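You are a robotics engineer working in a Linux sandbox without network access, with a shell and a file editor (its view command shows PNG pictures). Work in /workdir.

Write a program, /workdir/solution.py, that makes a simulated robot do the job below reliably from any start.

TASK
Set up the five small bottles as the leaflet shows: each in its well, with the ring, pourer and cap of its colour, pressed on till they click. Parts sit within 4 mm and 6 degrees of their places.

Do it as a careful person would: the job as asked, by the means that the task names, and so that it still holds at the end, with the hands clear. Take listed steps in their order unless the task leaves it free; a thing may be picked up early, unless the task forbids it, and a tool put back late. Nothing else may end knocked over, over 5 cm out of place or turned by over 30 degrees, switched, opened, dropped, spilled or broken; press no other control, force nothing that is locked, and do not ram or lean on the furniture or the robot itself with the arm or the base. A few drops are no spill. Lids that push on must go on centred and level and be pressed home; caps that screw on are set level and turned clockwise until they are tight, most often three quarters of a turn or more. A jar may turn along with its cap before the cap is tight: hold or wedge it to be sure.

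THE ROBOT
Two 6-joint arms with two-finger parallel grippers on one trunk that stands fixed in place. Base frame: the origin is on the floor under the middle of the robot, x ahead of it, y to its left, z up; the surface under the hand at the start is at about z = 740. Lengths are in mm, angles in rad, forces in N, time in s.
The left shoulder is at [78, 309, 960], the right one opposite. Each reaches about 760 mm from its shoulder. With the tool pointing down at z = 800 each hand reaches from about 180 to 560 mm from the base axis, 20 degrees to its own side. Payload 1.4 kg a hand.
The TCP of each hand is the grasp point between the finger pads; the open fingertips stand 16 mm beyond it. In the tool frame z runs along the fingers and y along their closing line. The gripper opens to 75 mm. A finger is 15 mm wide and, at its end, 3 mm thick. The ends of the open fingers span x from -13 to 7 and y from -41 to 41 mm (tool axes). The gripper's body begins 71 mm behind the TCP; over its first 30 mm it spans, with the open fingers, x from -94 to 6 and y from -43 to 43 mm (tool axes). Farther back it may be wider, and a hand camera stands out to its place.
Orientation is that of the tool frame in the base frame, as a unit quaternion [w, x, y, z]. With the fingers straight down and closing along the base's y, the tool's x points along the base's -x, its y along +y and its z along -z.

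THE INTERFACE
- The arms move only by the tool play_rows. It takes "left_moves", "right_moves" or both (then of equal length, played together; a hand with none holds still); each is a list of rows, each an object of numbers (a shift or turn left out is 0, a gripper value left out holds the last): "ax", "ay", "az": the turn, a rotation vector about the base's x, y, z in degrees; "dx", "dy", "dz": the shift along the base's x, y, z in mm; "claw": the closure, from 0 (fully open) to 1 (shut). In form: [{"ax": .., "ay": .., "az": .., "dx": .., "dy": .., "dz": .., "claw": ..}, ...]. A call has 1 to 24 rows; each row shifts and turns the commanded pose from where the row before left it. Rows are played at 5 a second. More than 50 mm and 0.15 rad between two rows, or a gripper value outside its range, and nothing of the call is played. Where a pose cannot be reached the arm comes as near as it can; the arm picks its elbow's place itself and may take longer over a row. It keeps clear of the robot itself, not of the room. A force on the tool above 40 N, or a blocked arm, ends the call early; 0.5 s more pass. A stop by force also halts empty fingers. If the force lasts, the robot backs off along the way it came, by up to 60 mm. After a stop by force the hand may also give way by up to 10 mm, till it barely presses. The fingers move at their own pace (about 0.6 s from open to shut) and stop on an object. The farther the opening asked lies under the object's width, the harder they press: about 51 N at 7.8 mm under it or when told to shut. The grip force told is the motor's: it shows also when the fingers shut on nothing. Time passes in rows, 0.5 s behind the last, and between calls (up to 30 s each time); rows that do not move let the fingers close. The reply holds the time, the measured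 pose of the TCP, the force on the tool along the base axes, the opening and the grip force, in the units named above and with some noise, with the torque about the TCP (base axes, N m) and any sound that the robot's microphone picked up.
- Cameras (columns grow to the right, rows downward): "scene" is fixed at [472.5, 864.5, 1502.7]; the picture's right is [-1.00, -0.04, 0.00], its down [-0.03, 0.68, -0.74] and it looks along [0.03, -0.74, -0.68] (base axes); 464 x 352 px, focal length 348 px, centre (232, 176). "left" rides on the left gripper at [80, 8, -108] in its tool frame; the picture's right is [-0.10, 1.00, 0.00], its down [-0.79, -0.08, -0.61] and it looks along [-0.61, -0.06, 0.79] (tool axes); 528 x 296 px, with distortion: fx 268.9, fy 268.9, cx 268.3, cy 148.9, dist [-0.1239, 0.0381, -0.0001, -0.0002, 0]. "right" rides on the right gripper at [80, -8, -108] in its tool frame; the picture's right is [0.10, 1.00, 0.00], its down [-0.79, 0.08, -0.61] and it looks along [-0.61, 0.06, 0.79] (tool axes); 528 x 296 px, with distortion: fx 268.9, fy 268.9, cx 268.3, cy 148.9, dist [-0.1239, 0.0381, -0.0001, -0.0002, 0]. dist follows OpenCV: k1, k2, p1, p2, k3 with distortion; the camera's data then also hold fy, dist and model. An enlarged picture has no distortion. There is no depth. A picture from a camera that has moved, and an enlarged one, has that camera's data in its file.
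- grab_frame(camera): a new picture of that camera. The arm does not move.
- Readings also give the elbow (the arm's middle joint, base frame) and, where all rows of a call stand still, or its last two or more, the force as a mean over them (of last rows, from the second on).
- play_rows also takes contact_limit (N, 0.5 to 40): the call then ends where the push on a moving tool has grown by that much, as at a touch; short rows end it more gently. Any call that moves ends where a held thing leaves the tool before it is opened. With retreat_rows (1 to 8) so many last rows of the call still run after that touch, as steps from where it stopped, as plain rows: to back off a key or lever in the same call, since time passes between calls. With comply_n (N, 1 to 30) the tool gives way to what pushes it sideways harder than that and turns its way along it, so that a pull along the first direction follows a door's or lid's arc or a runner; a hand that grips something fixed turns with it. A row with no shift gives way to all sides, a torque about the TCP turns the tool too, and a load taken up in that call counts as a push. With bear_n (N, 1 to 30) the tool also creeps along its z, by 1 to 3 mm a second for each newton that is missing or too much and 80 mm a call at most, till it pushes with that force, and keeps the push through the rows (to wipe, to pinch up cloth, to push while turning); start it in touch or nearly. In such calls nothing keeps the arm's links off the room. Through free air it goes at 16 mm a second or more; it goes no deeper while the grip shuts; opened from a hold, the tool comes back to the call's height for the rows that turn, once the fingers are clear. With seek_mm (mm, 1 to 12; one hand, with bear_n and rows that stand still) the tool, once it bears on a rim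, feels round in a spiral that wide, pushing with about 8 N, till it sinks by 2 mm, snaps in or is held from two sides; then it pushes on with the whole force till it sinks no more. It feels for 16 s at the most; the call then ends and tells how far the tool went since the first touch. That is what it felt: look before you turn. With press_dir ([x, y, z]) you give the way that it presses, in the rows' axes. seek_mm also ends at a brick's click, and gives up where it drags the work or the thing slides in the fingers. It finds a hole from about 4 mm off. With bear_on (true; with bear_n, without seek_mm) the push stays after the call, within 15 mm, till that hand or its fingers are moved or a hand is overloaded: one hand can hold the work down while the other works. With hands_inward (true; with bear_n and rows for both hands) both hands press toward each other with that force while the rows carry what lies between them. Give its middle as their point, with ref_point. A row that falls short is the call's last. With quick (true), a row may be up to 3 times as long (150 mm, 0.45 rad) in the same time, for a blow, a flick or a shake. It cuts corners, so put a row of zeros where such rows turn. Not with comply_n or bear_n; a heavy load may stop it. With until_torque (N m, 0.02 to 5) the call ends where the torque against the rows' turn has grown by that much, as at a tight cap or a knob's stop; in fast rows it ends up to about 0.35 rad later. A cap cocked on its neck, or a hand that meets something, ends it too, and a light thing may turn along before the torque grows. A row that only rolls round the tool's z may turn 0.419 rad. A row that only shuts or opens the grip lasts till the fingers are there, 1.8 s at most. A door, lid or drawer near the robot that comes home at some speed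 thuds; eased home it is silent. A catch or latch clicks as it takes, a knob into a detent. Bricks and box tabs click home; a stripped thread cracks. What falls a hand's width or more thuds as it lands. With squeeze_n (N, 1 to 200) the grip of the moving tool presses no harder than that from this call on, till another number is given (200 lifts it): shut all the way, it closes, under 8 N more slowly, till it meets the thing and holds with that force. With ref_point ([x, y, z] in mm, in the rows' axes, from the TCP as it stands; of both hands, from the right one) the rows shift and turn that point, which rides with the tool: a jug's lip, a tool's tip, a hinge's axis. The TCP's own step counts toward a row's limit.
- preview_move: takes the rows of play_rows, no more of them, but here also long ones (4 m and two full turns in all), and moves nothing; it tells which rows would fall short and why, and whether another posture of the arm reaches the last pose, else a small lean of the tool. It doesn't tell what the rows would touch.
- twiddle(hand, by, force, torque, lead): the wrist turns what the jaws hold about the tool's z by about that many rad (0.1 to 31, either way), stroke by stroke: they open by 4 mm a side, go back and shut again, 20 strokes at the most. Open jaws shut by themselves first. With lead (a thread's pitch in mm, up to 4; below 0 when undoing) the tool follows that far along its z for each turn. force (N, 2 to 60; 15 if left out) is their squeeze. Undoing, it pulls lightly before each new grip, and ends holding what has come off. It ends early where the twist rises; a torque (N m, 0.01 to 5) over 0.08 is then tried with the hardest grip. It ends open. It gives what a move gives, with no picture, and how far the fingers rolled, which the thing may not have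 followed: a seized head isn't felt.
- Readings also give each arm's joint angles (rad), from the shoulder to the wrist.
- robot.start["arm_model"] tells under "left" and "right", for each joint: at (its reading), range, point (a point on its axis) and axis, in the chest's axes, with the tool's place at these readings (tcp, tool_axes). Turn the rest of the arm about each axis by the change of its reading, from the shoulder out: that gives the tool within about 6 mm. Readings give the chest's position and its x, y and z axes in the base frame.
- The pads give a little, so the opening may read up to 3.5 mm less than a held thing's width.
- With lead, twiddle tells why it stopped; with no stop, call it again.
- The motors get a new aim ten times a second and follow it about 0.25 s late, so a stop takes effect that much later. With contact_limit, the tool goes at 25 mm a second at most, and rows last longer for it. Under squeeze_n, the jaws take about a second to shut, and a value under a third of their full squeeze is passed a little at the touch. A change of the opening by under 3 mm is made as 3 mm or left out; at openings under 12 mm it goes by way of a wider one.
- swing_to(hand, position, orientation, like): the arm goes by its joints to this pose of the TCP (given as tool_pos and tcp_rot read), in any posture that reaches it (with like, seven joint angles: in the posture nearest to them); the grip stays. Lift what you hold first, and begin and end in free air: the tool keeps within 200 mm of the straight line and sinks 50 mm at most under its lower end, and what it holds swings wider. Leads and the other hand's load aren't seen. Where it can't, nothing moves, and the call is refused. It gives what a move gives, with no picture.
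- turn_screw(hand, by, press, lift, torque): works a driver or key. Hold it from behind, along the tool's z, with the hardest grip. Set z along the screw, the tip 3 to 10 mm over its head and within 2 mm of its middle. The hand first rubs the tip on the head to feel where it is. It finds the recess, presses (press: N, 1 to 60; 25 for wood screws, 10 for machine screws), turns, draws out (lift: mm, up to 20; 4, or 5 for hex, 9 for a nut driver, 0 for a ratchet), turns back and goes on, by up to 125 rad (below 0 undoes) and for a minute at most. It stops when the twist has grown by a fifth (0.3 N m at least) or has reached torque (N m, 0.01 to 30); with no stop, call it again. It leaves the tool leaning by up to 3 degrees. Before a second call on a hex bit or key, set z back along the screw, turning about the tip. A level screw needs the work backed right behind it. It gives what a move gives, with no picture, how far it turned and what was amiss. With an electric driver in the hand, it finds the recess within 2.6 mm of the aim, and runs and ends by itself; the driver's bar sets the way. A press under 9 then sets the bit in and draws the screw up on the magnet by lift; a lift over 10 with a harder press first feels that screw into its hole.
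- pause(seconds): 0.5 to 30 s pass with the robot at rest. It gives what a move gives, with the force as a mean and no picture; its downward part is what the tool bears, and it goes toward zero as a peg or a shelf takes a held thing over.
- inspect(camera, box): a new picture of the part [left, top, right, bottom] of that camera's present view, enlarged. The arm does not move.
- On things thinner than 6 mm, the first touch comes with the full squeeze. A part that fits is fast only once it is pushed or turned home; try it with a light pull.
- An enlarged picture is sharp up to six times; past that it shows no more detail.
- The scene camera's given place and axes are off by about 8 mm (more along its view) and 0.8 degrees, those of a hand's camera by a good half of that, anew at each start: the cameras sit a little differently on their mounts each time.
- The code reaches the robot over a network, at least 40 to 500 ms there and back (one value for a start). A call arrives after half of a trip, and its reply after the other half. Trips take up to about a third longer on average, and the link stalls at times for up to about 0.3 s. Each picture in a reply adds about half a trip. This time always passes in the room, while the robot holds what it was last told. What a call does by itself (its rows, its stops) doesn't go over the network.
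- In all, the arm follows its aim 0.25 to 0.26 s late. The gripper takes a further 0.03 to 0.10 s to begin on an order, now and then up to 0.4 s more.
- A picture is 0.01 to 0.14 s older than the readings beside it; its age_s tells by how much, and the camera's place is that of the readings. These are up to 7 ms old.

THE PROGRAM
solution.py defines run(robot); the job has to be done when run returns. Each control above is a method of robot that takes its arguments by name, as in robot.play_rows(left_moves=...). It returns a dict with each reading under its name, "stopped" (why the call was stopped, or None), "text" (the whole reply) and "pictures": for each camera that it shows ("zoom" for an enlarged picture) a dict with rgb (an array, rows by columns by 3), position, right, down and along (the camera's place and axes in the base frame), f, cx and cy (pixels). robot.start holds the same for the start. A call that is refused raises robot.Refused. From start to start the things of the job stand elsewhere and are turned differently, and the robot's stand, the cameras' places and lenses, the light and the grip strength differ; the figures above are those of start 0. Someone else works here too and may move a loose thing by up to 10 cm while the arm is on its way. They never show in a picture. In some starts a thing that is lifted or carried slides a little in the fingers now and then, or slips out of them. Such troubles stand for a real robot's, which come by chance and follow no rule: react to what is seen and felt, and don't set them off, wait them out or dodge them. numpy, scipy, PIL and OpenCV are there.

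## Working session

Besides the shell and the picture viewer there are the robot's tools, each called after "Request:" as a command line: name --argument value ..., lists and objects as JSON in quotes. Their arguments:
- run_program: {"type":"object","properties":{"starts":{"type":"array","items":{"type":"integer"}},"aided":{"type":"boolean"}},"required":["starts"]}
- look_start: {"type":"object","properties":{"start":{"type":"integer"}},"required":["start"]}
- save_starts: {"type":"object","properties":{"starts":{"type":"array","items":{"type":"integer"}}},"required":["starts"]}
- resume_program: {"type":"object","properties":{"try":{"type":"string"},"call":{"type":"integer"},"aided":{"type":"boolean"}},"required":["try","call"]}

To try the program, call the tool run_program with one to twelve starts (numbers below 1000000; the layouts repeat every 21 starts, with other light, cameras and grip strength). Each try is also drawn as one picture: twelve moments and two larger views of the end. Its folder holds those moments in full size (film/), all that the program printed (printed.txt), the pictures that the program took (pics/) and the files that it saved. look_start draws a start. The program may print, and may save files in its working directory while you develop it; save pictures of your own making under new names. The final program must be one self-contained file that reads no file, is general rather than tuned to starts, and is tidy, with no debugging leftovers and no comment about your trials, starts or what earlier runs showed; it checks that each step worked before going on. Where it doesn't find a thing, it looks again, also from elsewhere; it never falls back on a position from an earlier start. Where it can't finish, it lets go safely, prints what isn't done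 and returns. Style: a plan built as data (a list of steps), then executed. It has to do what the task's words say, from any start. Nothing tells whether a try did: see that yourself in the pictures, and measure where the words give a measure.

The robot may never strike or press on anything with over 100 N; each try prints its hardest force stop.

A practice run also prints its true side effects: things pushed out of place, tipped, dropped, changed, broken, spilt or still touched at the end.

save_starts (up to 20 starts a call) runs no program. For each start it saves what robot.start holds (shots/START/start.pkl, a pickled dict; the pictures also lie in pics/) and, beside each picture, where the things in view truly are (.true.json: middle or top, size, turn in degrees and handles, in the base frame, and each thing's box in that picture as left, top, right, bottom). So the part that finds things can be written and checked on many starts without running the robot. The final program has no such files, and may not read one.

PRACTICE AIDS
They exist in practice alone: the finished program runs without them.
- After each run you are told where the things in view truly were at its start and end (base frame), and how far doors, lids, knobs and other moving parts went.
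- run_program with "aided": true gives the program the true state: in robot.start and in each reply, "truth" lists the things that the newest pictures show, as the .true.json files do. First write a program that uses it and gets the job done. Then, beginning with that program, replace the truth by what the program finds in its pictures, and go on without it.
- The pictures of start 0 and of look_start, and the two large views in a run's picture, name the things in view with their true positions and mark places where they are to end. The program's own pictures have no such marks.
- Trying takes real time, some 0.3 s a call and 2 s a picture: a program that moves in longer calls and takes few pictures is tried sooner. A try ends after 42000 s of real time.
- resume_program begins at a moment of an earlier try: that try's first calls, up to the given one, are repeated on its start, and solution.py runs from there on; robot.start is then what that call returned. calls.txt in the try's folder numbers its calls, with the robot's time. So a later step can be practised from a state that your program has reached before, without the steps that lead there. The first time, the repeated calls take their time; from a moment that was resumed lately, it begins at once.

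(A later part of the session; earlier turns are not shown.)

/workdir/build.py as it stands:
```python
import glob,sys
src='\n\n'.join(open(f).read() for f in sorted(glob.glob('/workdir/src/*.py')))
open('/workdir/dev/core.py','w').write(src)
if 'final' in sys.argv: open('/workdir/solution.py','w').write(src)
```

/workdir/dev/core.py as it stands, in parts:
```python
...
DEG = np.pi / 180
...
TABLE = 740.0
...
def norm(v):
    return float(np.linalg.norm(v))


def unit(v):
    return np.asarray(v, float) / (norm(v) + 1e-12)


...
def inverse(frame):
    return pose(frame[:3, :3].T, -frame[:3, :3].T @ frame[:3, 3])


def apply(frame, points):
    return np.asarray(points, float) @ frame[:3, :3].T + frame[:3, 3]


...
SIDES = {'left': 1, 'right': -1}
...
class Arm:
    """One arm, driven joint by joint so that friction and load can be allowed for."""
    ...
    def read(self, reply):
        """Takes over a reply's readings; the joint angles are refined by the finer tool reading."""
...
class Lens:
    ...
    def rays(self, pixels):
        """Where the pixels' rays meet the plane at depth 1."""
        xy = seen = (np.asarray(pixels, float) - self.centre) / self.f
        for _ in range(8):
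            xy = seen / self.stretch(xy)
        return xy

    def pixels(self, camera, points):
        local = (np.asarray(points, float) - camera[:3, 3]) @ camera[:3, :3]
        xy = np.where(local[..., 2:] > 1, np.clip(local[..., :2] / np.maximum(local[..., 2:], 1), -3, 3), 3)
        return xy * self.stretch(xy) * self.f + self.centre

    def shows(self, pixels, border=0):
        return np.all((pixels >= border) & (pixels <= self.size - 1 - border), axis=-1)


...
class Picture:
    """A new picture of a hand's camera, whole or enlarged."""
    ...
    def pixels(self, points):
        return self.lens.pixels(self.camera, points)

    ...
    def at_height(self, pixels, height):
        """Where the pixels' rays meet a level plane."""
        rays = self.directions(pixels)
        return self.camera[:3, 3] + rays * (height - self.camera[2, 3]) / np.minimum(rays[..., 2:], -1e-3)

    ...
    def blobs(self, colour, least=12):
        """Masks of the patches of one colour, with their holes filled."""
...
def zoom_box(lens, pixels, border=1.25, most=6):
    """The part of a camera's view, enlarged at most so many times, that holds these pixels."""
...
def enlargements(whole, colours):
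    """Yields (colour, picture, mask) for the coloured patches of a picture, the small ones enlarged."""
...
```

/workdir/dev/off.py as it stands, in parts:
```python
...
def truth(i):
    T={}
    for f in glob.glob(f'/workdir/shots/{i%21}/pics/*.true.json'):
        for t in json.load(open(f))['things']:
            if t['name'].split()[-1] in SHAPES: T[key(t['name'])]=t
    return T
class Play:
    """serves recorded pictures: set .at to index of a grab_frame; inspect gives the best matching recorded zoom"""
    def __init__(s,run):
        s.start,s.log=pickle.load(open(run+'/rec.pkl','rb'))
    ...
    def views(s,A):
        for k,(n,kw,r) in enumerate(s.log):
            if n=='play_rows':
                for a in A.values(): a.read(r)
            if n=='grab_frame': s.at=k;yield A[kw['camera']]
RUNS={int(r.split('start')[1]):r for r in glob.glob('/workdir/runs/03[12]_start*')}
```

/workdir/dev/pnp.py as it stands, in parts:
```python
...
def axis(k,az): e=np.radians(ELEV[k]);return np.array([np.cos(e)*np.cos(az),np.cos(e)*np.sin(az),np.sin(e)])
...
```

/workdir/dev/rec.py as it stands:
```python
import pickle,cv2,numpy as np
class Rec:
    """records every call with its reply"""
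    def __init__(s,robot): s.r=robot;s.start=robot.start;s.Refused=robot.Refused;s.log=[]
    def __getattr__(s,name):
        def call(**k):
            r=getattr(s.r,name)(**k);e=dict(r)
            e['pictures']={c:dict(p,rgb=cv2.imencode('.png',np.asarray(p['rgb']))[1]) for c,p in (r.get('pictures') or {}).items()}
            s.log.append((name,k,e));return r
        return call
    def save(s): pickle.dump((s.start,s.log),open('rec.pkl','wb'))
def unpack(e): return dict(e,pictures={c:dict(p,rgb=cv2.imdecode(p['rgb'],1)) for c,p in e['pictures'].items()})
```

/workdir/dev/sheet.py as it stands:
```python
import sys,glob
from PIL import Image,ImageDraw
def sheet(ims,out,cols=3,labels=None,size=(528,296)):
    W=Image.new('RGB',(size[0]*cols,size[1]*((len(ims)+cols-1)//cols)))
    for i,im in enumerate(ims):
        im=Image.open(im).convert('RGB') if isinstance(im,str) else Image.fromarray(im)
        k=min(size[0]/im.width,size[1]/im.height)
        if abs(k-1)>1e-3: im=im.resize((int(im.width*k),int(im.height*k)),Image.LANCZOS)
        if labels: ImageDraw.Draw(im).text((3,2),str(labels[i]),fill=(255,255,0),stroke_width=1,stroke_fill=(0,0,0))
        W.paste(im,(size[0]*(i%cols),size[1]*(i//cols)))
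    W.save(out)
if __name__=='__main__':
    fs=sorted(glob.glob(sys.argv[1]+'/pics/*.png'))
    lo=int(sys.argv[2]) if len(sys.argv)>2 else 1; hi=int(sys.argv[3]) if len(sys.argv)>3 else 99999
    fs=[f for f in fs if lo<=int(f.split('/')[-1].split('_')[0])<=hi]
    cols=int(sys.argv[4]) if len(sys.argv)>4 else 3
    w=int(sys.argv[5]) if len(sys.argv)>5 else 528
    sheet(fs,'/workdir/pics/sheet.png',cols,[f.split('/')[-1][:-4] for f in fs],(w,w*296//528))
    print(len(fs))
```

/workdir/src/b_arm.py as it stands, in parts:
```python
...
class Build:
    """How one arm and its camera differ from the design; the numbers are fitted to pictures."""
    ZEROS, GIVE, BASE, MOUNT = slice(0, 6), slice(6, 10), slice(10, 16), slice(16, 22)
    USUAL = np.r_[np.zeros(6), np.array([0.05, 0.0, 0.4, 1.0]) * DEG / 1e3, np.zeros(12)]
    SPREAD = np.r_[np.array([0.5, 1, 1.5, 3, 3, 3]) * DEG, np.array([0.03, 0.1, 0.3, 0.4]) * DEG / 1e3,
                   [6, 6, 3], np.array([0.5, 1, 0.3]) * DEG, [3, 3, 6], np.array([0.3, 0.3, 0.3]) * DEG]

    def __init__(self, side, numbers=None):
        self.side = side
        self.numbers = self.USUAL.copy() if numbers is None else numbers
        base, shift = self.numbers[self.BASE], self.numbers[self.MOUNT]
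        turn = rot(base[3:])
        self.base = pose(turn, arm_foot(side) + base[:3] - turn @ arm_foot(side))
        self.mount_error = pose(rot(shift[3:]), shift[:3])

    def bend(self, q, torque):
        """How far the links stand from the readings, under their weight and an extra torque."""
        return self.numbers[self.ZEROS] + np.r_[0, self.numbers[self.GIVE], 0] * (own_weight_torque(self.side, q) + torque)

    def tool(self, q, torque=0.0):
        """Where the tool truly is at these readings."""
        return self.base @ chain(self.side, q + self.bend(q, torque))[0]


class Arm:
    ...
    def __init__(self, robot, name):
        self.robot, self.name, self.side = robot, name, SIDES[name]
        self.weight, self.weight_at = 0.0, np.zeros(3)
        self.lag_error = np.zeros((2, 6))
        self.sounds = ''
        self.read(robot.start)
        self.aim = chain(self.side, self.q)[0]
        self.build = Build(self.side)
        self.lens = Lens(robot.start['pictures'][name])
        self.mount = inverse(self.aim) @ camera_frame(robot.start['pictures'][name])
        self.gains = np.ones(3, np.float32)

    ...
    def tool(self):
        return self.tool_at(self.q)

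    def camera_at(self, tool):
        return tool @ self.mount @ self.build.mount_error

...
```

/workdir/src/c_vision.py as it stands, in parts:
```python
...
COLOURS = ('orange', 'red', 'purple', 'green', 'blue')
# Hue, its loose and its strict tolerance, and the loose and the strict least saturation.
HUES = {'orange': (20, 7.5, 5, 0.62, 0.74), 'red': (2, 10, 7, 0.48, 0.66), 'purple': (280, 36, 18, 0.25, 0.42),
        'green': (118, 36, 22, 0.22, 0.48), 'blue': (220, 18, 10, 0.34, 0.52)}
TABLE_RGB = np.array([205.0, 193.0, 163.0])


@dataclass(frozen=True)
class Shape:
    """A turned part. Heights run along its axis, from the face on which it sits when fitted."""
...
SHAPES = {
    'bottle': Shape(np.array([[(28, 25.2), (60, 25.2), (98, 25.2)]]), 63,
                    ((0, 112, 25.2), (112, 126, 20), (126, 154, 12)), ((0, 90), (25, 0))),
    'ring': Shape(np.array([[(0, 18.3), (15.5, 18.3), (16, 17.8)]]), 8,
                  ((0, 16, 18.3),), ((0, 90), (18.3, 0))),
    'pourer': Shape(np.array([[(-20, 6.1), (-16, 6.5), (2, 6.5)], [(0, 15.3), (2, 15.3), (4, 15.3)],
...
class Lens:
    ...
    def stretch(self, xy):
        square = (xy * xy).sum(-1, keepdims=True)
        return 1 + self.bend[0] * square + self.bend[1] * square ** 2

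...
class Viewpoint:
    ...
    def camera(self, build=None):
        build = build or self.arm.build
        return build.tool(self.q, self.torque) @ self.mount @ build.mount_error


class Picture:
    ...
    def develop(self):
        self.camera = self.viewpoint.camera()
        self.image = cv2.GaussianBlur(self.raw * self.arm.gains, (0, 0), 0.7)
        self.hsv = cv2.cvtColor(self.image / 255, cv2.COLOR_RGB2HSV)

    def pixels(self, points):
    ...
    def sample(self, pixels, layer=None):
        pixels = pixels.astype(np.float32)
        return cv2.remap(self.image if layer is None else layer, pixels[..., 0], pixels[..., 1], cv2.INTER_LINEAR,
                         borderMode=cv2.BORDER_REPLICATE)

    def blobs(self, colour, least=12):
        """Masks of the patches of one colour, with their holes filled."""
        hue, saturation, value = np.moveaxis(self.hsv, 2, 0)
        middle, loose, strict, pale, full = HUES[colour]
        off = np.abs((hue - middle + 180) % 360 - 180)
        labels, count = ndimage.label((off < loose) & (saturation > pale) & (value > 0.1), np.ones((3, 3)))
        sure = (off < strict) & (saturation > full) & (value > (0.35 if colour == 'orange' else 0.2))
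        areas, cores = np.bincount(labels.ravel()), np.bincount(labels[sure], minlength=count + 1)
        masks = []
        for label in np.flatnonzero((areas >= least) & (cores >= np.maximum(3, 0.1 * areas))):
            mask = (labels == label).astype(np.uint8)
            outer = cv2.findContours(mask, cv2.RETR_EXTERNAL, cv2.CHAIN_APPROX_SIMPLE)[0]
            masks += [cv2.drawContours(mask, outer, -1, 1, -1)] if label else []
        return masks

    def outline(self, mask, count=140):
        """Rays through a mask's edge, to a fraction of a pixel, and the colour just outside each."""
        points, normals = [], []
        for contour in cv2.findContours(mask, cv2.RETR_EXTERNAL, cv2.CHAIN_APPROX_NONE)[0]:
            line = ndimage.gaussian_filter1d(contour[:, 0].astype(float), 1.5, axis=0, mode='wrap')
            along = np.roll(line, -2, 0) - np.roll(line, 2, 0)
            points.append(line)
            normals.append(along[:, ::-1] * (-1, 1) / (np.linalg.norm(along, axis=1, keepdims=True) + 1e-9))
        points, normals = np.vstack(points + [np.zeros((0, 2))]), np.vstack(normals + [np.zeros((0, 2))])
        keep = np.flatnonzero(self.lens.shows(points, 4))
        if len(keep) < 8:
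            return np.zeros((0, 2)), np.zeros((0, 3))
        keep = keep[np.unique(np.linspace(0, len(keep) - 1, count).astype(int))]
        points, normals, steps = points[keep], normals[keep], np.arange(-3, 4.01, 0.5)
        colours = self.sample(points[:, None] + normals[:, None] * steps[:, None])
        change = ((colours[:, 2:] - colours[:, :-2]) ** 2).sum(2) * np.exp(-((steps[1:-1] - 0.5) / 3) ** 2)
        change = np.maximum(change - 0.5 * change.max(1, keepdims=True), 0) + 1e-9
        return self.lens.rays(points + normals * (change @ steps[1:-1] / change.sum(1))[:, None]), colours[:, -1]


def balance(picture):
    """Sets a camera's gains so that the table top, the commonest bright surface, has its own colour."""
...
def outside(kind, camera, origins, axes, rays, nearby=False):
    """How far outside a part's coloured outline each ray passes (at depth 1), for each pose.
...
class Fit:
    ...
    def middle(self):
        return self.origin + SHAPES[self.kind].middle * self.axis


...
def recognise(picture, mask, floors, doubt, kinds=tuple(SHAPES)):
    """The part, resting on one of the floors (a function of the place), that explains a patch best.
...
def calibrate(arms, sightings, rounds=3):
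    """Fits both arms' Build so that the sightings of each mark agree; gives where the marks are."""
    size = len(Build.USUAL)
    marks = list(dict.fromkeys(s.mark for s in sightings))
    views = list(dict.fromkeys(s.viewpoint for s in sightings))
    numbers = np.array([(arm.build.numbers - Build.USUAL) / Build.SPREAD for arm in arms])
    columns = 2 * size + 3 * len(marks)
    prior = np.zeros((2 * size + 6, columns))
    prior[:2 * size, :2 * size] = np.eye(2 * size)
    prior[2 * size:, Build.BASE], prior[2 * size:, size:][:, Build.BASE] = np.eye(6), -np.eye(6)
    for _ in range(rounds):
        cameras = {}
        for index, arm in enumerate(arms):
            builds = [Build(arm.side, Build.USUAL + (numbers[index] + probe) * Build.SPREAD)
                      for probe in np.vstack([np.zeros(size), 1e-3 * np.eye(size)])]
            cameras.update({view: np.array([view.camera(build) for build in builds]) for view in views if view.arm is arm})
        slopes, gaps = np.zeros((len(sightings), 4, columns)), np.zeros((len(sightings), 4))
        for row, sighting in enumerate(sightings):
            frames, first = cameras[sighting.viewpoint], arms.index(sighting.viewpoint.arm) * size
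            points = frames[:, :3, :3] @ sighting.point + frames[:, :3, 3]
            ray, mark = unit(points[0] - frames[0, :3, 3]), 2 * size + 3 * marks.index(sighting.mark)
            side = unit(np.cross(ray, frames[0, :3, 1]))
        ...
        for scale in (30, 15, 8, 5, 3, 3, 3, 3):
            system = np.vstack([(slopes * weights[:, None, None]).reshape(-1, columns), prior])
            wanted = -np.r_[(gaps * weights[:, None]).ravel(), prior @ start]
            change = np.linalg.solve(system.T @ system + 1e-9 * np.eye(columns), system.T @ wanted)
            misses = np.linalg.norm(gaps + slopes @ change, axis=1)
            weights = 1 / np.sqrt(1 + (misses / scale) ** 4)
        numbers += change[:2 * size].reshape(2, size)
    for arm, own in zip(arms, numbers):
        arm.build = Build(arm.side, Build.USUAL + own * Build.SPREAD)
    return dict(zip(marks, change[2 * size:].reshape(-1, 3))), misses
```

View /workdir/pics/sheet.png

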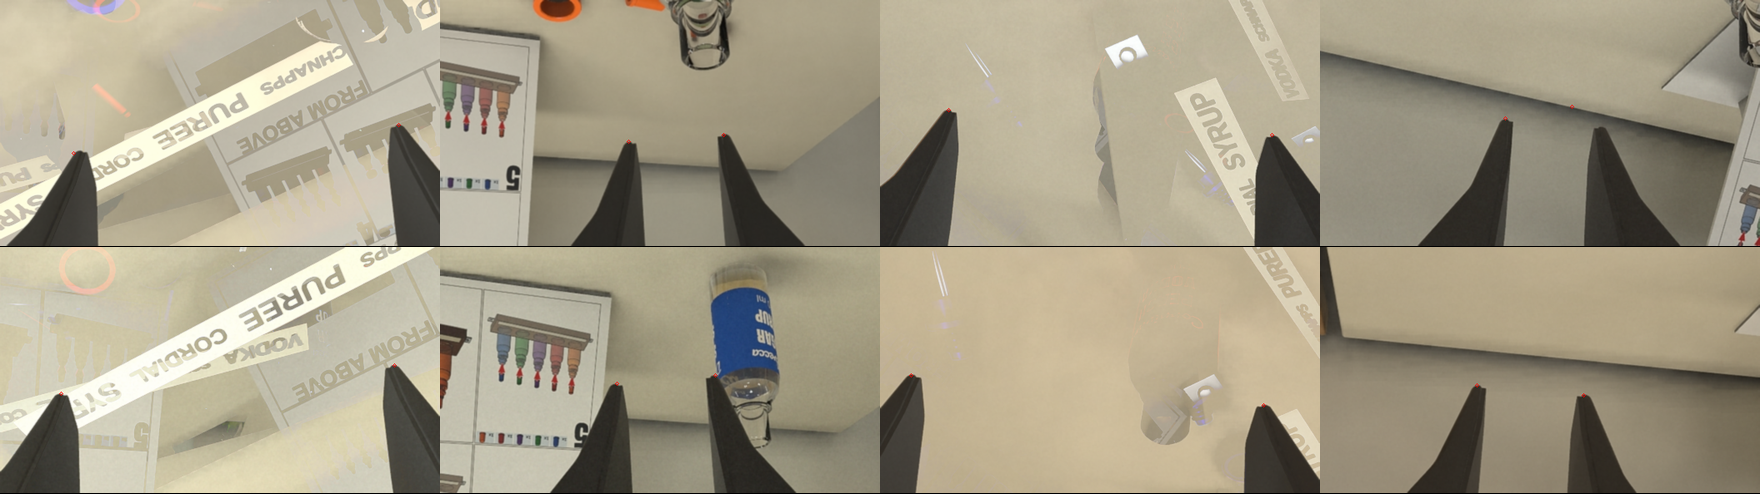

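```bash
cd /workdir && cat > dev/t5.py <<'E'
from off import *
def tips(a,lens,value,gap):
    lab,n=ndimage.label(cv2.morphologyEx((value<105).astype(np.uint8),cv2.MORPH_OPEN,np.ones((3,3))));out=[]
    for s in (-1,1):
        g=lens.pixels(a.mount,[7,s*(gap/2+1.5),15]);l=lab[-1];us=np.flatnonzero(l);l=l[us[np.abs(us-g[0]).argmin()]]
        px=np.argwhere(lab==l)[:,::-1];px=px[np.abs(px[:,0]-g[0])<lens.f*.1]
        r=np.c_[lens.rays(px),np.ones(len(px))]@a.mount[:3,:3].T;P=a.mount[:3,3]+r*(7-a.mount[0,3])/r[:,:1]
        top=np.sort(P[:,2])[-6];k=(P[:,2]>top-3.0)&(P[:,2]<top-.8)
        c=apply(inverse(a.mount),[7,P[k,1].mean(),top]);out.append(c[:2]/c[2])
    return np.array(out)
for i,run in sorted(RUNS.items()):
    rb=Play(run);A={h:Arm(rb,h) for h in SIDES}
    for h,a in A.items():
        box=zoom_box(a.lens,a.lens.pixels(a.mount,[(7,-39,15),(7,39,15)]),1.2).astype(int).tolist();P={75:[],20:[]}
        for k,(n,kw,r) in enumerate(rb.log):
            if n=='play_rows': a.read(r)
            if n=='inspect' and kw['camera']==h and kw['box']==box: rb.force=k;p=Picture(a,box);P[75 if a.gap>50 else 20].append((p,a.gap))
        V=np.max([p.image for p,g in P[75]],0);out=[]
        for p,g,v in ((P[75][0][0],75,V),(P[20][0][0],20,P[20][0][0].image)): out.append((g,tips(a,p.lens,v.max(2),g)))
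        (g1,r1),(g2,r2)=out;s1,s2=norm(r1[1]-r1[0]),norm(r2[1]-r2[0]);d=(g1-g2)/(s1-s2)
        mid=np.r_[r1.mean(0),1]*d;print(i,h,g1,g2,'depth %.1f extra %.2f'%(d,s1*d-g1),apply(a.mount,mid),apply(a.mount,np.r_[r2.mean(0),1]*d)-apply(a.mount,mid),'roll %.2f'%np.degrees(np.arcsin(unit(a.mount[:3,:2]@(r1[1]-r1[0]))@a.mount[:3,1]/1)),a.gains)
E
python3 dev/t5.py
```

```text
0 left 75 20 depth 154.4 extra 3.38 [-2.66  4.04 24.1 ] [ 0.03 -0.55 -0.02] roll -4.68 [1. 1. 1.]
0 right 75 20 depth 125.7 extra -10.15 [15.62  0.41  1.43] [ 1.67 -4.61  1.64] roll 4.49 [1. 1. 1.]
1 left 75 20 depth 146.9 extra 3.01 [ 2.52  1.32 18.42] [ 0.1  -0.46  0.04] roll -4.93 [1. 1. 1.]
1 right 75 20 depth 140.3 extra 3.70 [ 3.89 -3.04 11.43] [0.1  0.63 0.03] roll 4.91 [1. 1. 1.]
5 left 75 20 depth 135.5 extra 2.87 [ 9.78 -4.69  9.1 ] [ 0.05 -0.57 -0.01] roll -4.66 [1. 1. 1.]
5 right 75 20 depth 135.0 extra 2.97 [ 8.93 -5.61  8.83] [ 0.04  0.63 -0.02] roll 5.06 [1. 1. 1.]
7 left 75 20 depth 138.9 extra 3.39 [ 6.88  3.59 11.38] [ 0.02 -0.61 -0.03] roll -4.34 [1. 1. 1.]
7 right 75 20 depth 146.0 extra 2.90 [ 9.54  0.23 22.28] [0.06 0.57 0.  ] roll 4.83 [1. 1. 1.]
10 left 75 20 depth 145.1 extra 3.75 [ 1.78  3.56 15.41] [ 0.06 -0.62  0.  ] roll -4.87 [1. 1. 1.]
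10 right 75 20 depth 145.0 extra 4.02 [ 5.99 -5.91 18.7 ] [ 0.05  0.67 -0.01] roll 5.09 [1. 1. 1.]
12 left 75 20 depth 149.9 extra 3.53 [ 0.46 -2.16 20.06] [-0.01 -0.5  -0.04] roll -5.01 [1. 1. 1.]
12 right 75 20 depth 138.8 extra 3.87 [ 9.63  2.5  13.28] [0.17 0.73 0.07] roll 4.61 [1. 1. 1.]
14 left 75 20 depth 144.2 extra 4.01 [ 4.05  1.66 16.  ] [ 0.07 -0.49  0.02] roll -5.24 [1. 1. 1.]
14 right 75 20 depth 144.2 extra 3.79 [10.83  5.56 20.85] [  2.56 -16.78   3.23] roll 4.55 [1. 1. 1.]
17 left 75 20 depth 140.0 extra 1.70 [ 7.16  2.98 13.12] [ 0.65 -0.08  0.5 ] roll -5.00 [1. 1. 1.]
17 right 75 20 depth 139.0 extra 0.23 [10.39 -2.8  14.49] [ 0.39 -3.63  0.57] roll 4.74 [1. 1. 1.]
```

```bash
cd /workdir && python3 - <<'E'
p='/workdir/src/b_arm.py';s=open(p).read()
s=s.replace("[3, 3, 6], np.array([0.3, 0.3, 0.3]) * DEG]","[0.5, 0.3, 0.6], np.array([0.3, 0.3, 0.3]) * DEG]")
s=s.replace("return tool @ self.mount @ self.build.mount_error","return tool @ self.build.mount_error @ self.mount")
s=s.replace("        self.build = Build(self.side)\n","        self.usual = Build.USUAL.copy()\n        self.build = Build(self.side, self.usual)\n")
s=s.replace('''    def __init__(self, side, numbers=None):
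        self.side = side
        self.numbers = self.USUAL.copy() if numbers is None else numbers
''','''    def __init__(self, side, numbers):
        self.side, self.numbers = side, numbers
''')
open(p,'w').write(s)
p='/workdir/src/c_vision.py';s=open(p).read()
s=s.replace("return build.tool(self.q, self.torque) @ self.mount @ build.mount_error","return build.tool(self.q, self.torque) @ build.mount_error @ self.mount")
s=s.replace("(arm.build.numbers - Build.USUAL)","(arm.build.numbers - arm.usual)").replace("Build(arm.side, Build.USUAL + (numbers","Build(arm.side, arm.usual + (numbers").replace("Build(arm.side, Build.USUAL + own","Build(arm.side, arm.usual + own")
s=s.replace('''@dataclass
class Sighting:''','''FINGERTIPS = np.array([(7, -39.25, 15), (7, 39.25, 15)])


def fingertip_picture(arm):
    return Picture(arm, zoom_box(arm.lens, arm.lens.pixels(arm.mount, FINGERTIPS * (1, 39 / 39.25, 1)), 1.2))


def locate_camera(arm, pictures):
    """Finds where a camera sits from the open fingertips, which are all that stays dark in its pictures."""
    lens, mount = pictures[0].lens, arm.mount
    dark = np.max([picture.raw.max(2) for picture in pictures], axis=0) < 105
    labels = ndimage.label(cv2.morphologyEx(dark.astype(np.uint8), cv2.MORPH_OPEN, np.ones((3, 3))))[0]
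    columns, crosses, wanted = np.flatnonzero(labels[-1]), [], []
    for tip in FINGERTIPS if len(columns) else ():
        column = lens.pixels(mount, tip)[0]
        pixels = np.argwhere(labels == labels[-1, columns[np.abs(columns - column).argmin()]])[:, ::-1]
        pixels = pixels[np.abs(pixels[:, 0] - column) < 0.1 * lens.f]
        if len(pixels) < 200:
            return
        rays = np.c_[lens.rays(pixels), np.ones(len(pixels))] @ mount[:3, :3].T
        _, y, z = (mount[:3, 3] + rays * (tip[0] - mount[0, 3]) / rays[:, :1]).T
        end = np.sort(z)[-6]
        crosses.append(np.cross(np.eye(3), unit((tip[0], y[np.abs(z - end + 1.9) < 1.1].mean(), end) - mount[:3, 3])))
        wanted.append(crosses[-1] @ (tip - mount[:3, 3]))
    if crosses:
        shift = np.linalg.lstsq(np.vstack(crosses), np.concatenate(wanted), rcond=None)[0]
        if norm(shift) < 25:
            arm.usual[Build.MOUNT][:3] = shift
            arm.build = Build(arm.side, arm.usual)


@dataclass
class Sighting:''')
open(p,'w').write(s)
E
python3 build.py
cat >> dev/off.py <<'E'
def load(run):
    rb=Play(run);A={h:Arm(rb,h) for h in SIDES}
    for h,a in A.items():
        box=zoom_box(a.lens,a.lens.pixels(a.mount,[(7,-39,15),(7,39,15)]),1.2).astype(int).tolist();P=[]
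        for k,(n,kw,r) in enumerate(rb.log):
            if n=='play_rows': a.read(r)
            if n=='inspect' and kw['camera']==h and kw['box']==box and a.gap>50: rb.force=k;P.append(Picture(a,box))
        locate_camera(a,P)
    rb.force=None
    return rb,A
E
cat > dev/t6.py <<'E'
from off import *
for i in map(int,sys.argv[1:]):
    rb,A=load(RUNS[i]);T=truth(i);out=[];t0=time.time();first=set()
    for a in rb.views(A):
        w=Picture(a)
        if a not in first: balance(w);first.add(a)
        for c,p,m in enlargements(w,COLOURS):
            sc,f=recognise(p,m,lambda p,c:[TABLE],12.)
            if f:
                t=T.get((f.kind,c));d=norm(f.middle[:2]-t['centre'][:2]) if t else -1
                l,tp,ww,hh=cv2.boundingRect(m);crop=np.clip(p.image,0,255).astype(np.uint8)[max(0,tp-15):tp+hh+15,max(0,l-15):l+ww+15]
                out.append((sc,f.kind,c,d,f.middle,f.axis,a.name,crop))
    print(i,[a.usual[16:19] for a in A.values()],[a.gains for a in A.values()],len(out),'%.0fs'%(time.time()-t0))
    pickle.dump(out,open(f'/tmp/rec{i}.pkl','wb'))
E
(python3 dev/t6.py 0 1 5 7 & python3 dev/t6.py 10 12 14 17; wait); python3 - <<'E'
import sys;sys.path.insert(0,'/workdir/dev')
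from off import *
O=[(i,)+o for i in RUNS for o in pickle.load(open(f'/tmp/rec{i}.pkl','rb'))]
for k in SHAPES:
    g=np.array([o[1] for o in O if o[2]==k and 0<=o[4]<70]);b=np.array([o[1] for o in O if o[2]==k and o[4]>=70])
    print(k,'good',np.histogram(g,[0,.4,.5,.6,.7,.75,.8,.85,.9,1])[0],'bad',np.histogram(b,[0,.4,.5,.6,.7,.75,.8,.85,.9,1])[0])
S=sorted([o for o in O if o[4]>=70 and o[1]>.55],key=lambda o:-o[1])[:24]+sorted([o for o in O if 0<=o[4]<70 and o[1]<.72],key=lambda o:o[1])[-48:]
sheet([o[-1] for o in S],'pics/sheet.png',12,['%d %s %.2f'%(o[0],o[2],o[1]) for o in S],(130,130))
E
```

```text
10 [array([ 4.91, -2.94, -0.01]), array([ 0.57,  5.29, -3.06])] [array([1.02, 1.04, 1.03], dtype=float32), array([1.  , 1.07, 1.07], dtype=float32)] 133 9s
12 [array([ 6.25,  2.75, -4.66]), array([-3.18, -3.09,  2.62])] [array([0.9 , 0.9 , 0.89], dtype=float32), array([1.13, 1.06, 0.94], dtype=float32)] 145 8s
14 [array([ 2.41, -1.05, -0.08]), array([-4.37, -6.08, -4.87])] [array([1.09, 1.13, 1.17], dtype=float32), array([1.15, 1.18, 1.22], dtype=float32)] 157 9s
17 [array([ 1.5 , -2.22, -0.94]), array([-0.37,  1.97, -4.84])] [array([1.15, 1.15, 1.09], dtype=float32), array([0.94, 0.96, 0.91], dtype=float32)] 157 9s
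0 [array([ 9.82, -3.44, -9.38]), array([ 4.69, -2.8 , -8.94])] [array([0.98, 0.96, 0.95], dtype=float32), array([1.14, 1.11, 1.05], dtype=float32)] 159 10s
1 [array([ 4.92, -0.7 , -4.25]), array([2.87, 2.36, 3.79])] [array([0.83, 0.78, 0.76], dtype=float32), array([0.94, 0.95, 0.95], dtype=float32)] 157 9s
5 [array([-2.51,  5.43,  5.29]), array([-1.42,  4.93,  5.28])] [array([0.85, 0.83, 0.76], dtype=float32), array([0.98, 0.97, 0.95], dtype=float32)] 146 9s
7 [array([ 0.16, -2.93,  3.53]), array([-2.1 , -0.91, -8.15])] [array([0.81, 0.78, 0.73], dtype=float32), array([1.06, 1.01, 0.94], dtype=float32)] 135 8s
bottle good [114  37  66  16   1   2   1   2  11] bad [2 1 0 0 0 0 0 0 0]
ring good [  7   4   0   4   4   9  33  49 129] bad [3 2 2 1 0 0 0 0 0]
pourer good [ 0  1 12 22 15  8 26 20 59] bad [8 1 0 0 0 1 0 0 0]
cap good [10  2  6 12  6  6 20 61 55] bad [37  8  6  0  1  0  0  0  0]
```

View /workdir/pics/sheet.png

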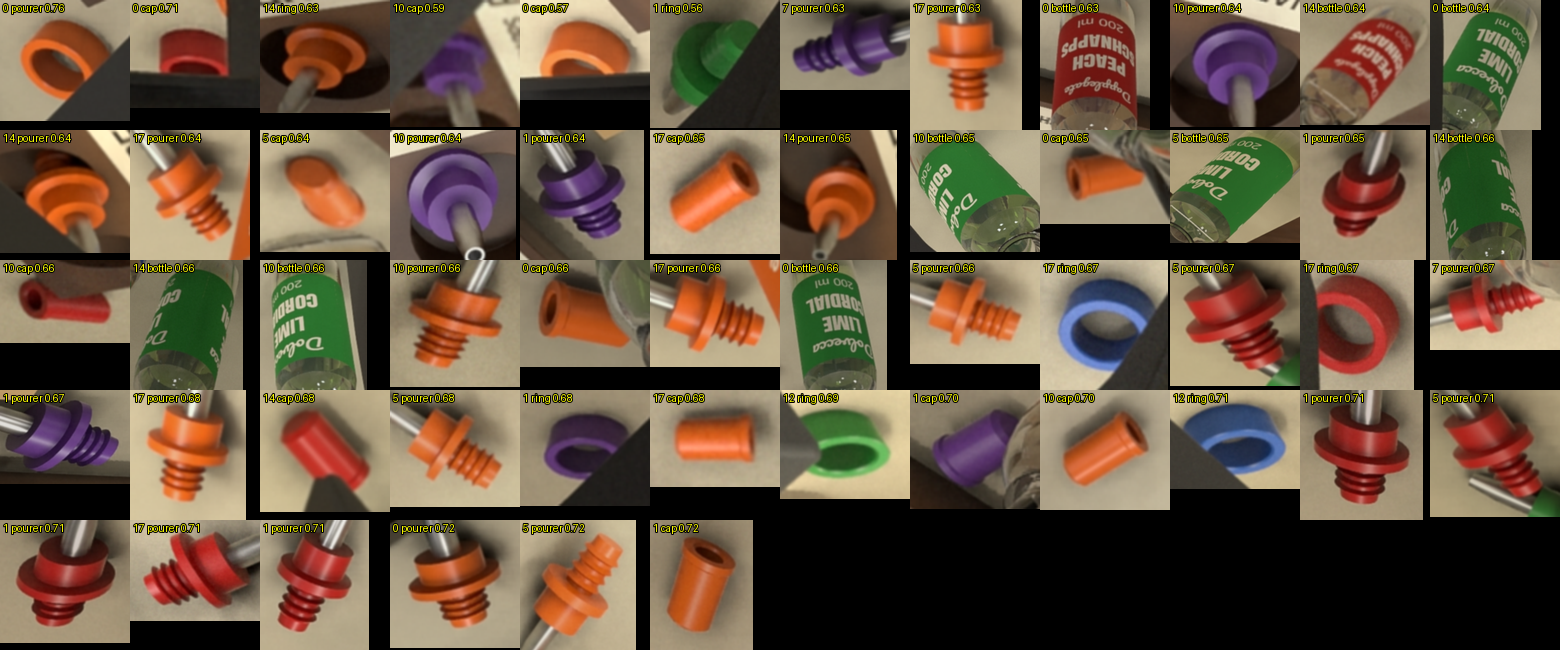

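```bash
cd /workdir && sed -i 's/FINGERTIPS = np.array(\[(7, -39.25, 15), (7, 39.25, 15)\])/FINGERTIPS = np.array([(6.4, -39.25, 16), (6.4, 39.25, 16)])/; s/FINGERTIPS \* (1, 39 \/ 39.25, 1)/FINGERTIPS/' src/c_vision.py && python3 build.py && cat >> dev/off.py <<'E'
def crop(p,m,f,size=260):
    l,tp,ww,hh=cv2.boundingRect(m);r=max(ww,hh)*.62+4;c=np.array([l+ww/2,tp+hh/2]);k=size/2/r
    u=np.stack(np.meshgrid(np.arange(size),np.arange(size)),2)/k+c-r
    im=np.clip(p.sample(u,(p.raw*p.arm.gains).astype(np.float32)),0,255).astype(np.uint8).copy()
    if f is not None:
        mm=np.concatenate([outside(f.kind,p.camera,f.origin,f.axis,p.lens.rays(x))[0]<0 for x in np.array_split(u.reshape(-1,2),14)]).reshape(size,size).astype(np.uint8)
        cv2.drawContours(im,cv2.findContours(mm,cv2.RETR_LIST,cv2.CHAIN_APPROX_NONE)[0],-1,(0,255,255),1)
    rays=p.outline(m)[0]
    for x in (rays*p.lens.stretch(rays)*p.lens.f+p.lens.centre-c+r)*k: cv2.circle(im,tuple(x.round().astype(int).tolist()),1,(255,255,0),-1)
    return im
E
cat > dev/t7.py <<'E'
from off import *
ims=[];lab=[];cnt={}
for i in (0,17,5):
    rb,A=load(RUNS[i]);T=truth(i);first=set()
    for a in rb.views(A):
        w=Picture(a)
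        if a not in first: balance(w);first.add(a)
        for c,p,m in enlargements(w,COLOURS):
            sc,f=recognise(p,m,lambda p,c:[TABLE],12.)
            if f and .35<sc<.75 and (f.kind,c) in T and norm(f.middle[:2]-T[f.kind,c]['centre'][:2])<70:
                cnt[i,f.kind]=cnt.get((i,f.kind),0)+1
                if cnt[i,f.kind]<={'bottle':4,'pourer':2,'cap':1,'ring':1}[f.kind]: ims.append(crop(p,m,f));lab.append('%d %.2f mis %.2f z %.0f rise %.0f'%(i,sc,f.misfit,f.origin[2],np.arcsin(f.axis[2])/DEG))
sheet(ims,'pics/sheet.png',6,lab,(260,260))
E
python3 dev/t7.py
```

```text
(no output)
```

View /workdir/pics/sheet.png

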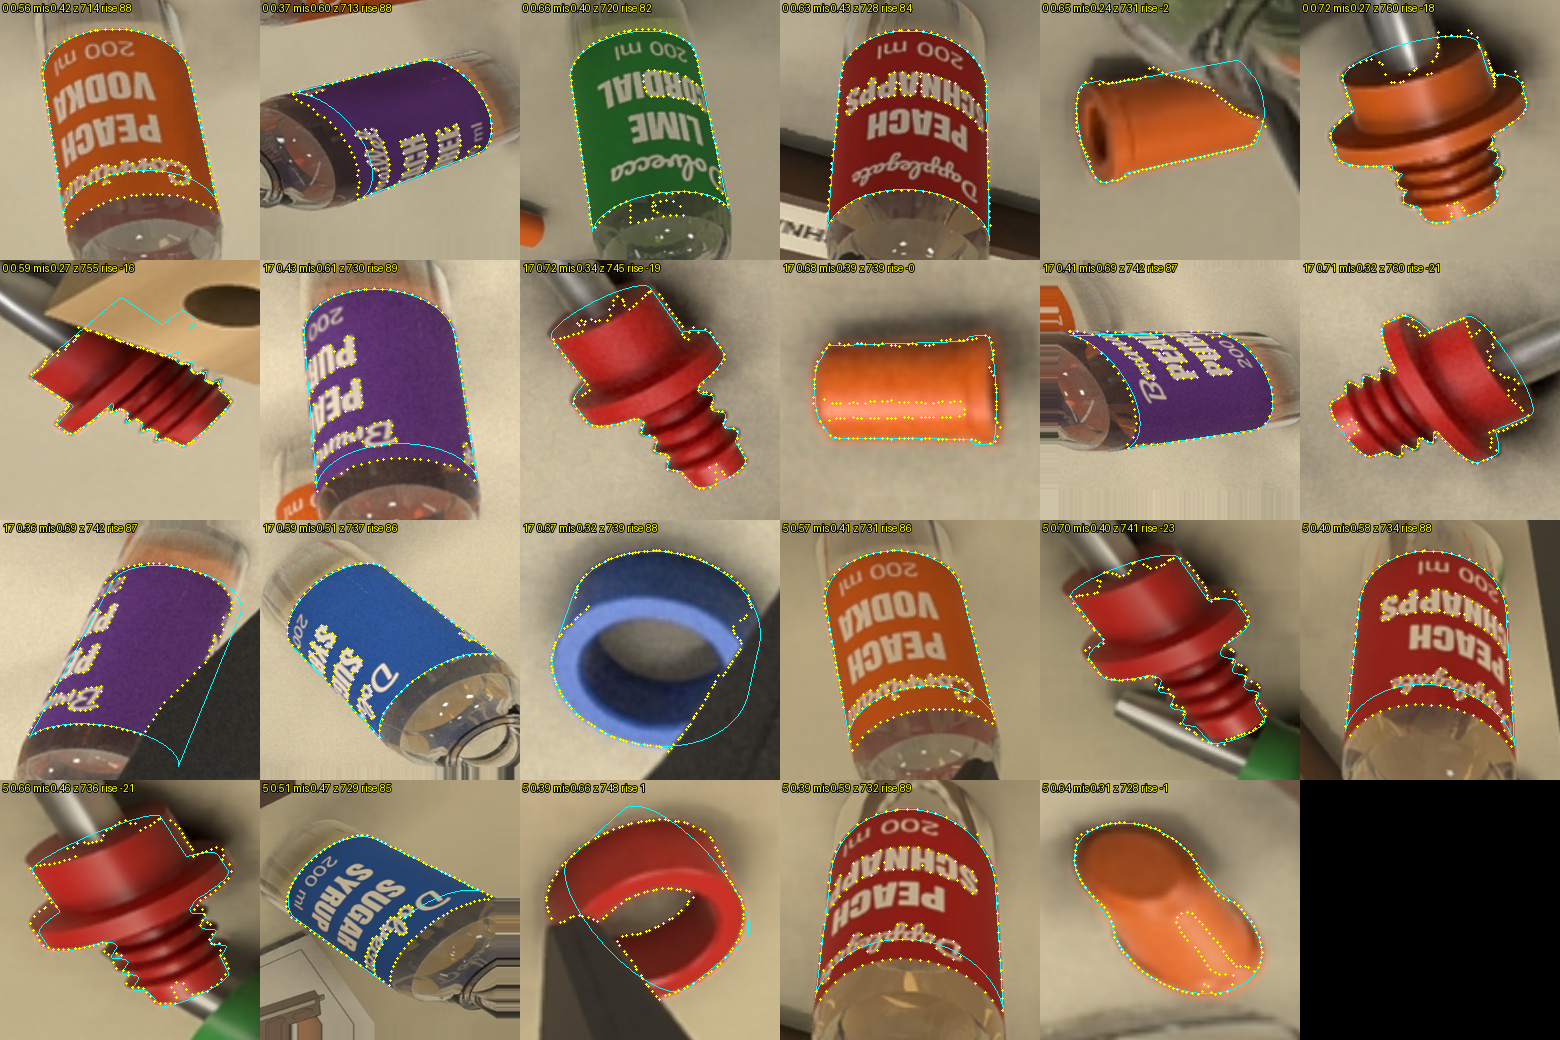

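```bash
cd /workdir && cat > dev/t8.py <<'E'
from off import *
H={c:np.zeros((300,300)) for c in COLOURS+('bg',)}
def add(c,px):
    px=px+4.;u=np.log(px[:,0]/px[:,1]);v=np.log(px[:,2]/px[:,1])
    H[c]+=np.histogram2d(v,u,300,[[-2.2,2.2],[-2.2,2.2]])[0]
for i in RUNS:
    rb,A=load(RUNS[i]);T=truth(i);first=set()
    for a in rb.views(A):
        w=Picture(a)
        if a not in first: balance(w);first.add(a)
        bg=np.max([m for c in COLOURS for m in w.blobs(c)]+[np.zeros(w.raw.shape[:2],np.uint8)],0);bg=cv2.dilate(bg,np.ones((9,9)))==0
        P=w.at_height(np.argwhere(bg)[:,::-1][::7],TABLE);k=(P[:,0]<700)&(np.abs(P[:,1]-100)<550);add('bg',w.image[bg][::7][k])
        for c,p,m in enlargements(w,COLOURS):
            sc,f=recognise(p,m,lambda p,c:[TABLE],12.,('pourer','cap'))
            if f and sc>.7:
                l,t,ww,hh=cv2.boundingRect(m);u=np.random.rand(1500,2)*(ww+10,hh+10)+(l-5,t-5);u=u[p.lens.shows(u)]
                d=outside(f.kind,p.camera,f.origin,f.axis,p.lens.rays(u))[0]*p.lens.f
                add(c,p.sample(u[d<-2.5][None])[0])
im=np.zeros((300,300,3))
for c,col in zip(H,[(255,140,0),(255,0,0),(200,0,255),(0,255,0),(0,120,255),(130,130,130)]): im+=np.clip(np.log1p(H[c])/6,0,1)[...,None]*col
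im=cv2.resize(np.clip(im,0,255).astype(np.uint8),None,fx=3,fy=3,interpolation=cv2.INTER_NEAREST)
for t in np.arange(-2,2.1,.5):
    k=int((t+2.2)/4.4*900);im[k,::6]=255;im[::6,k]=255;cv2.putText(im,str(t),(k,12),0,.4,(255,255,255));cv2.putText(im,str(t),(0,k),0,.4,(255,255,255))
cv2.imwrite('pics/sheet.png',im[...,::-1])
E
python3 dev/t8.py
```

```text
(no output)
```

View /workdir/pics/sheet.png

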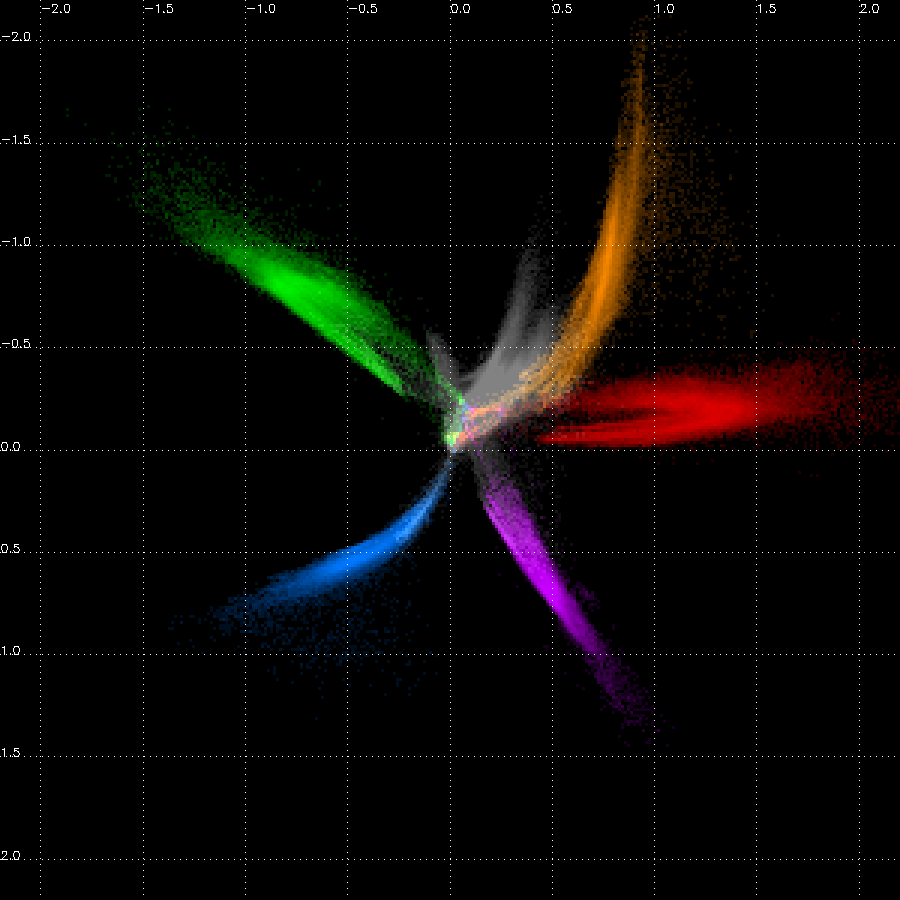

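```bash
cd /workdir && python3 - <<'E'
p='/workdir/src/c_vision.py';s=open(p).read()
a=s.index("# Hue, its loose");b=s.index("TABLE_RGB =")
s=s[:a]+'''# How clearly a pixel has a colour (above 0 maybe, above 1 surely), from log(red / green) and log(blue / green).
TINTS = {
    'orange': lambda u, v, light: np.minimum((u - np.where(light > 175, 0.4, 0.54)) / 0.15, (-v - 0.2 - 0.28 * u) / 0.3),
    'red': lambda u, v, light: np.minimum((u - 0.34 + 0.9 * np.minimum(v + 0.05, 0)) / 0.45,
                                          np.minimum(v + 0.22 + 0.28 * u, 0.14 - v) / 0.1),
    'purple': lambda u, v, light: np.minimum((v - 0.16) / 0.25, (u - 0.06) / 0.15),
    'green': lambda u, v, light: np.minimum((-u - 0.14) / 0.3, (0.2 * u - v - 0.1) / 0.1),
    'blue': lambda u, v, light: np.minimum((v - 0.1) / 0.25, (0.03 - u) / 0.15),
}
'''+s[b:]
s=s.replace("        self.hsv = cv2.cvtColor(self.image / 255, cv2.COLOR_RGB2HSV)\n","""        red, green, blue = cv2.split(np.log(self.image + 5))
        self.tint = red - green, blue - green, self.image[..., 0]
""")
a=s.index("    def blobs(");b=s.index("    def outline(")
s=s[:a]+'''    def blobs(self, colour, least=12):
        """Masks of the patches of one colour, with their holes and the inlets of print and gloss filled."""
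        strength = TINTS[colour](*self.tint)
        count, labels, stats, _ = cv2.connectedComponentsWithStats((strength > 0).astype(np.uint8))
        areas, cores = stats[:, cv2.CC_STAT_AREA], np.bincount(labels[strength > 1], minlength=count)
        masks, taken = [], np.zeros(labels.shape, np.uint8)
        for label in sorted(np.flatnonzero((areas >= least) & (cores >= np.maximum(3, 0.1 * areas))), key=lambda k: -areas[k]):
            mask = (labels == label).astype(np.uint8)
            if label == 0 or taken[mask > 0].mean() > 0.5:
                continue
            width = 2 * int(0.075 * np.sqrt(areas[label])) + 1
            mask = cv2.morphologyEx(mask, cv2.MORPH_CLOSE, cv2.getStructuringElement(cv2.MORPH_ELLIPSE, (width, width)))
            outer = cv2.findContours(mask, cv2.RETR_EXTERNAL, cv2.CHAIN_APPROX_SIMPLE)[0]
            masks.append(cv2.drawContours(mask, outer, -1, 1, -1))
            taken |= mask
        return masks

'''+s[b:]
open(p,'w').write(s)
E
python3 build.py
cat > dev/t6b.py <<'E'
from off import *
O=[(i,)+o for i in RUNS for o in pickle.load(open(f'/tmp/rec{i}.pkl','rb'))]
for k in SHAPES:
    g=np.array([o[1] for o in O if o[2]==k and 0<=o[4]<70]);b=np.array([o[1] for o in O if o[2]==k and o[4]>=70])
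    print(k,'good',np.histogram(g,[0,.4,.5,.6,.7,.75,.8,.85,.9,1])[0],'bad',np.histogram(b,[0,.4,.5,.6,.7,.75,.8,.85,.9,1])[0])
E
(python3 dev/t6.py 0 1 5 7 & python3 dev/t6.py 10 12 14 17; wait) >/dev/null; python3 dev/t6b.py; python3 dev/t7.py
```

```text
bottle good [39  4  9 26 18 21 37 51 54] bad [0 0 0 1 0 0 0 0 0]
ring good [  3   6   1   1   4   2   6  22 198] bad [4 9 3 3 0 0 0 0 0]
pourer good [ 1  3  7  8  8 15 13 23 77] bad [5 0 0 0 0 1 0 0 0]
cap good [10  5  1  5  3  5  8 33 92] bad [24  6  6  2  1  0  0  0  0]
```

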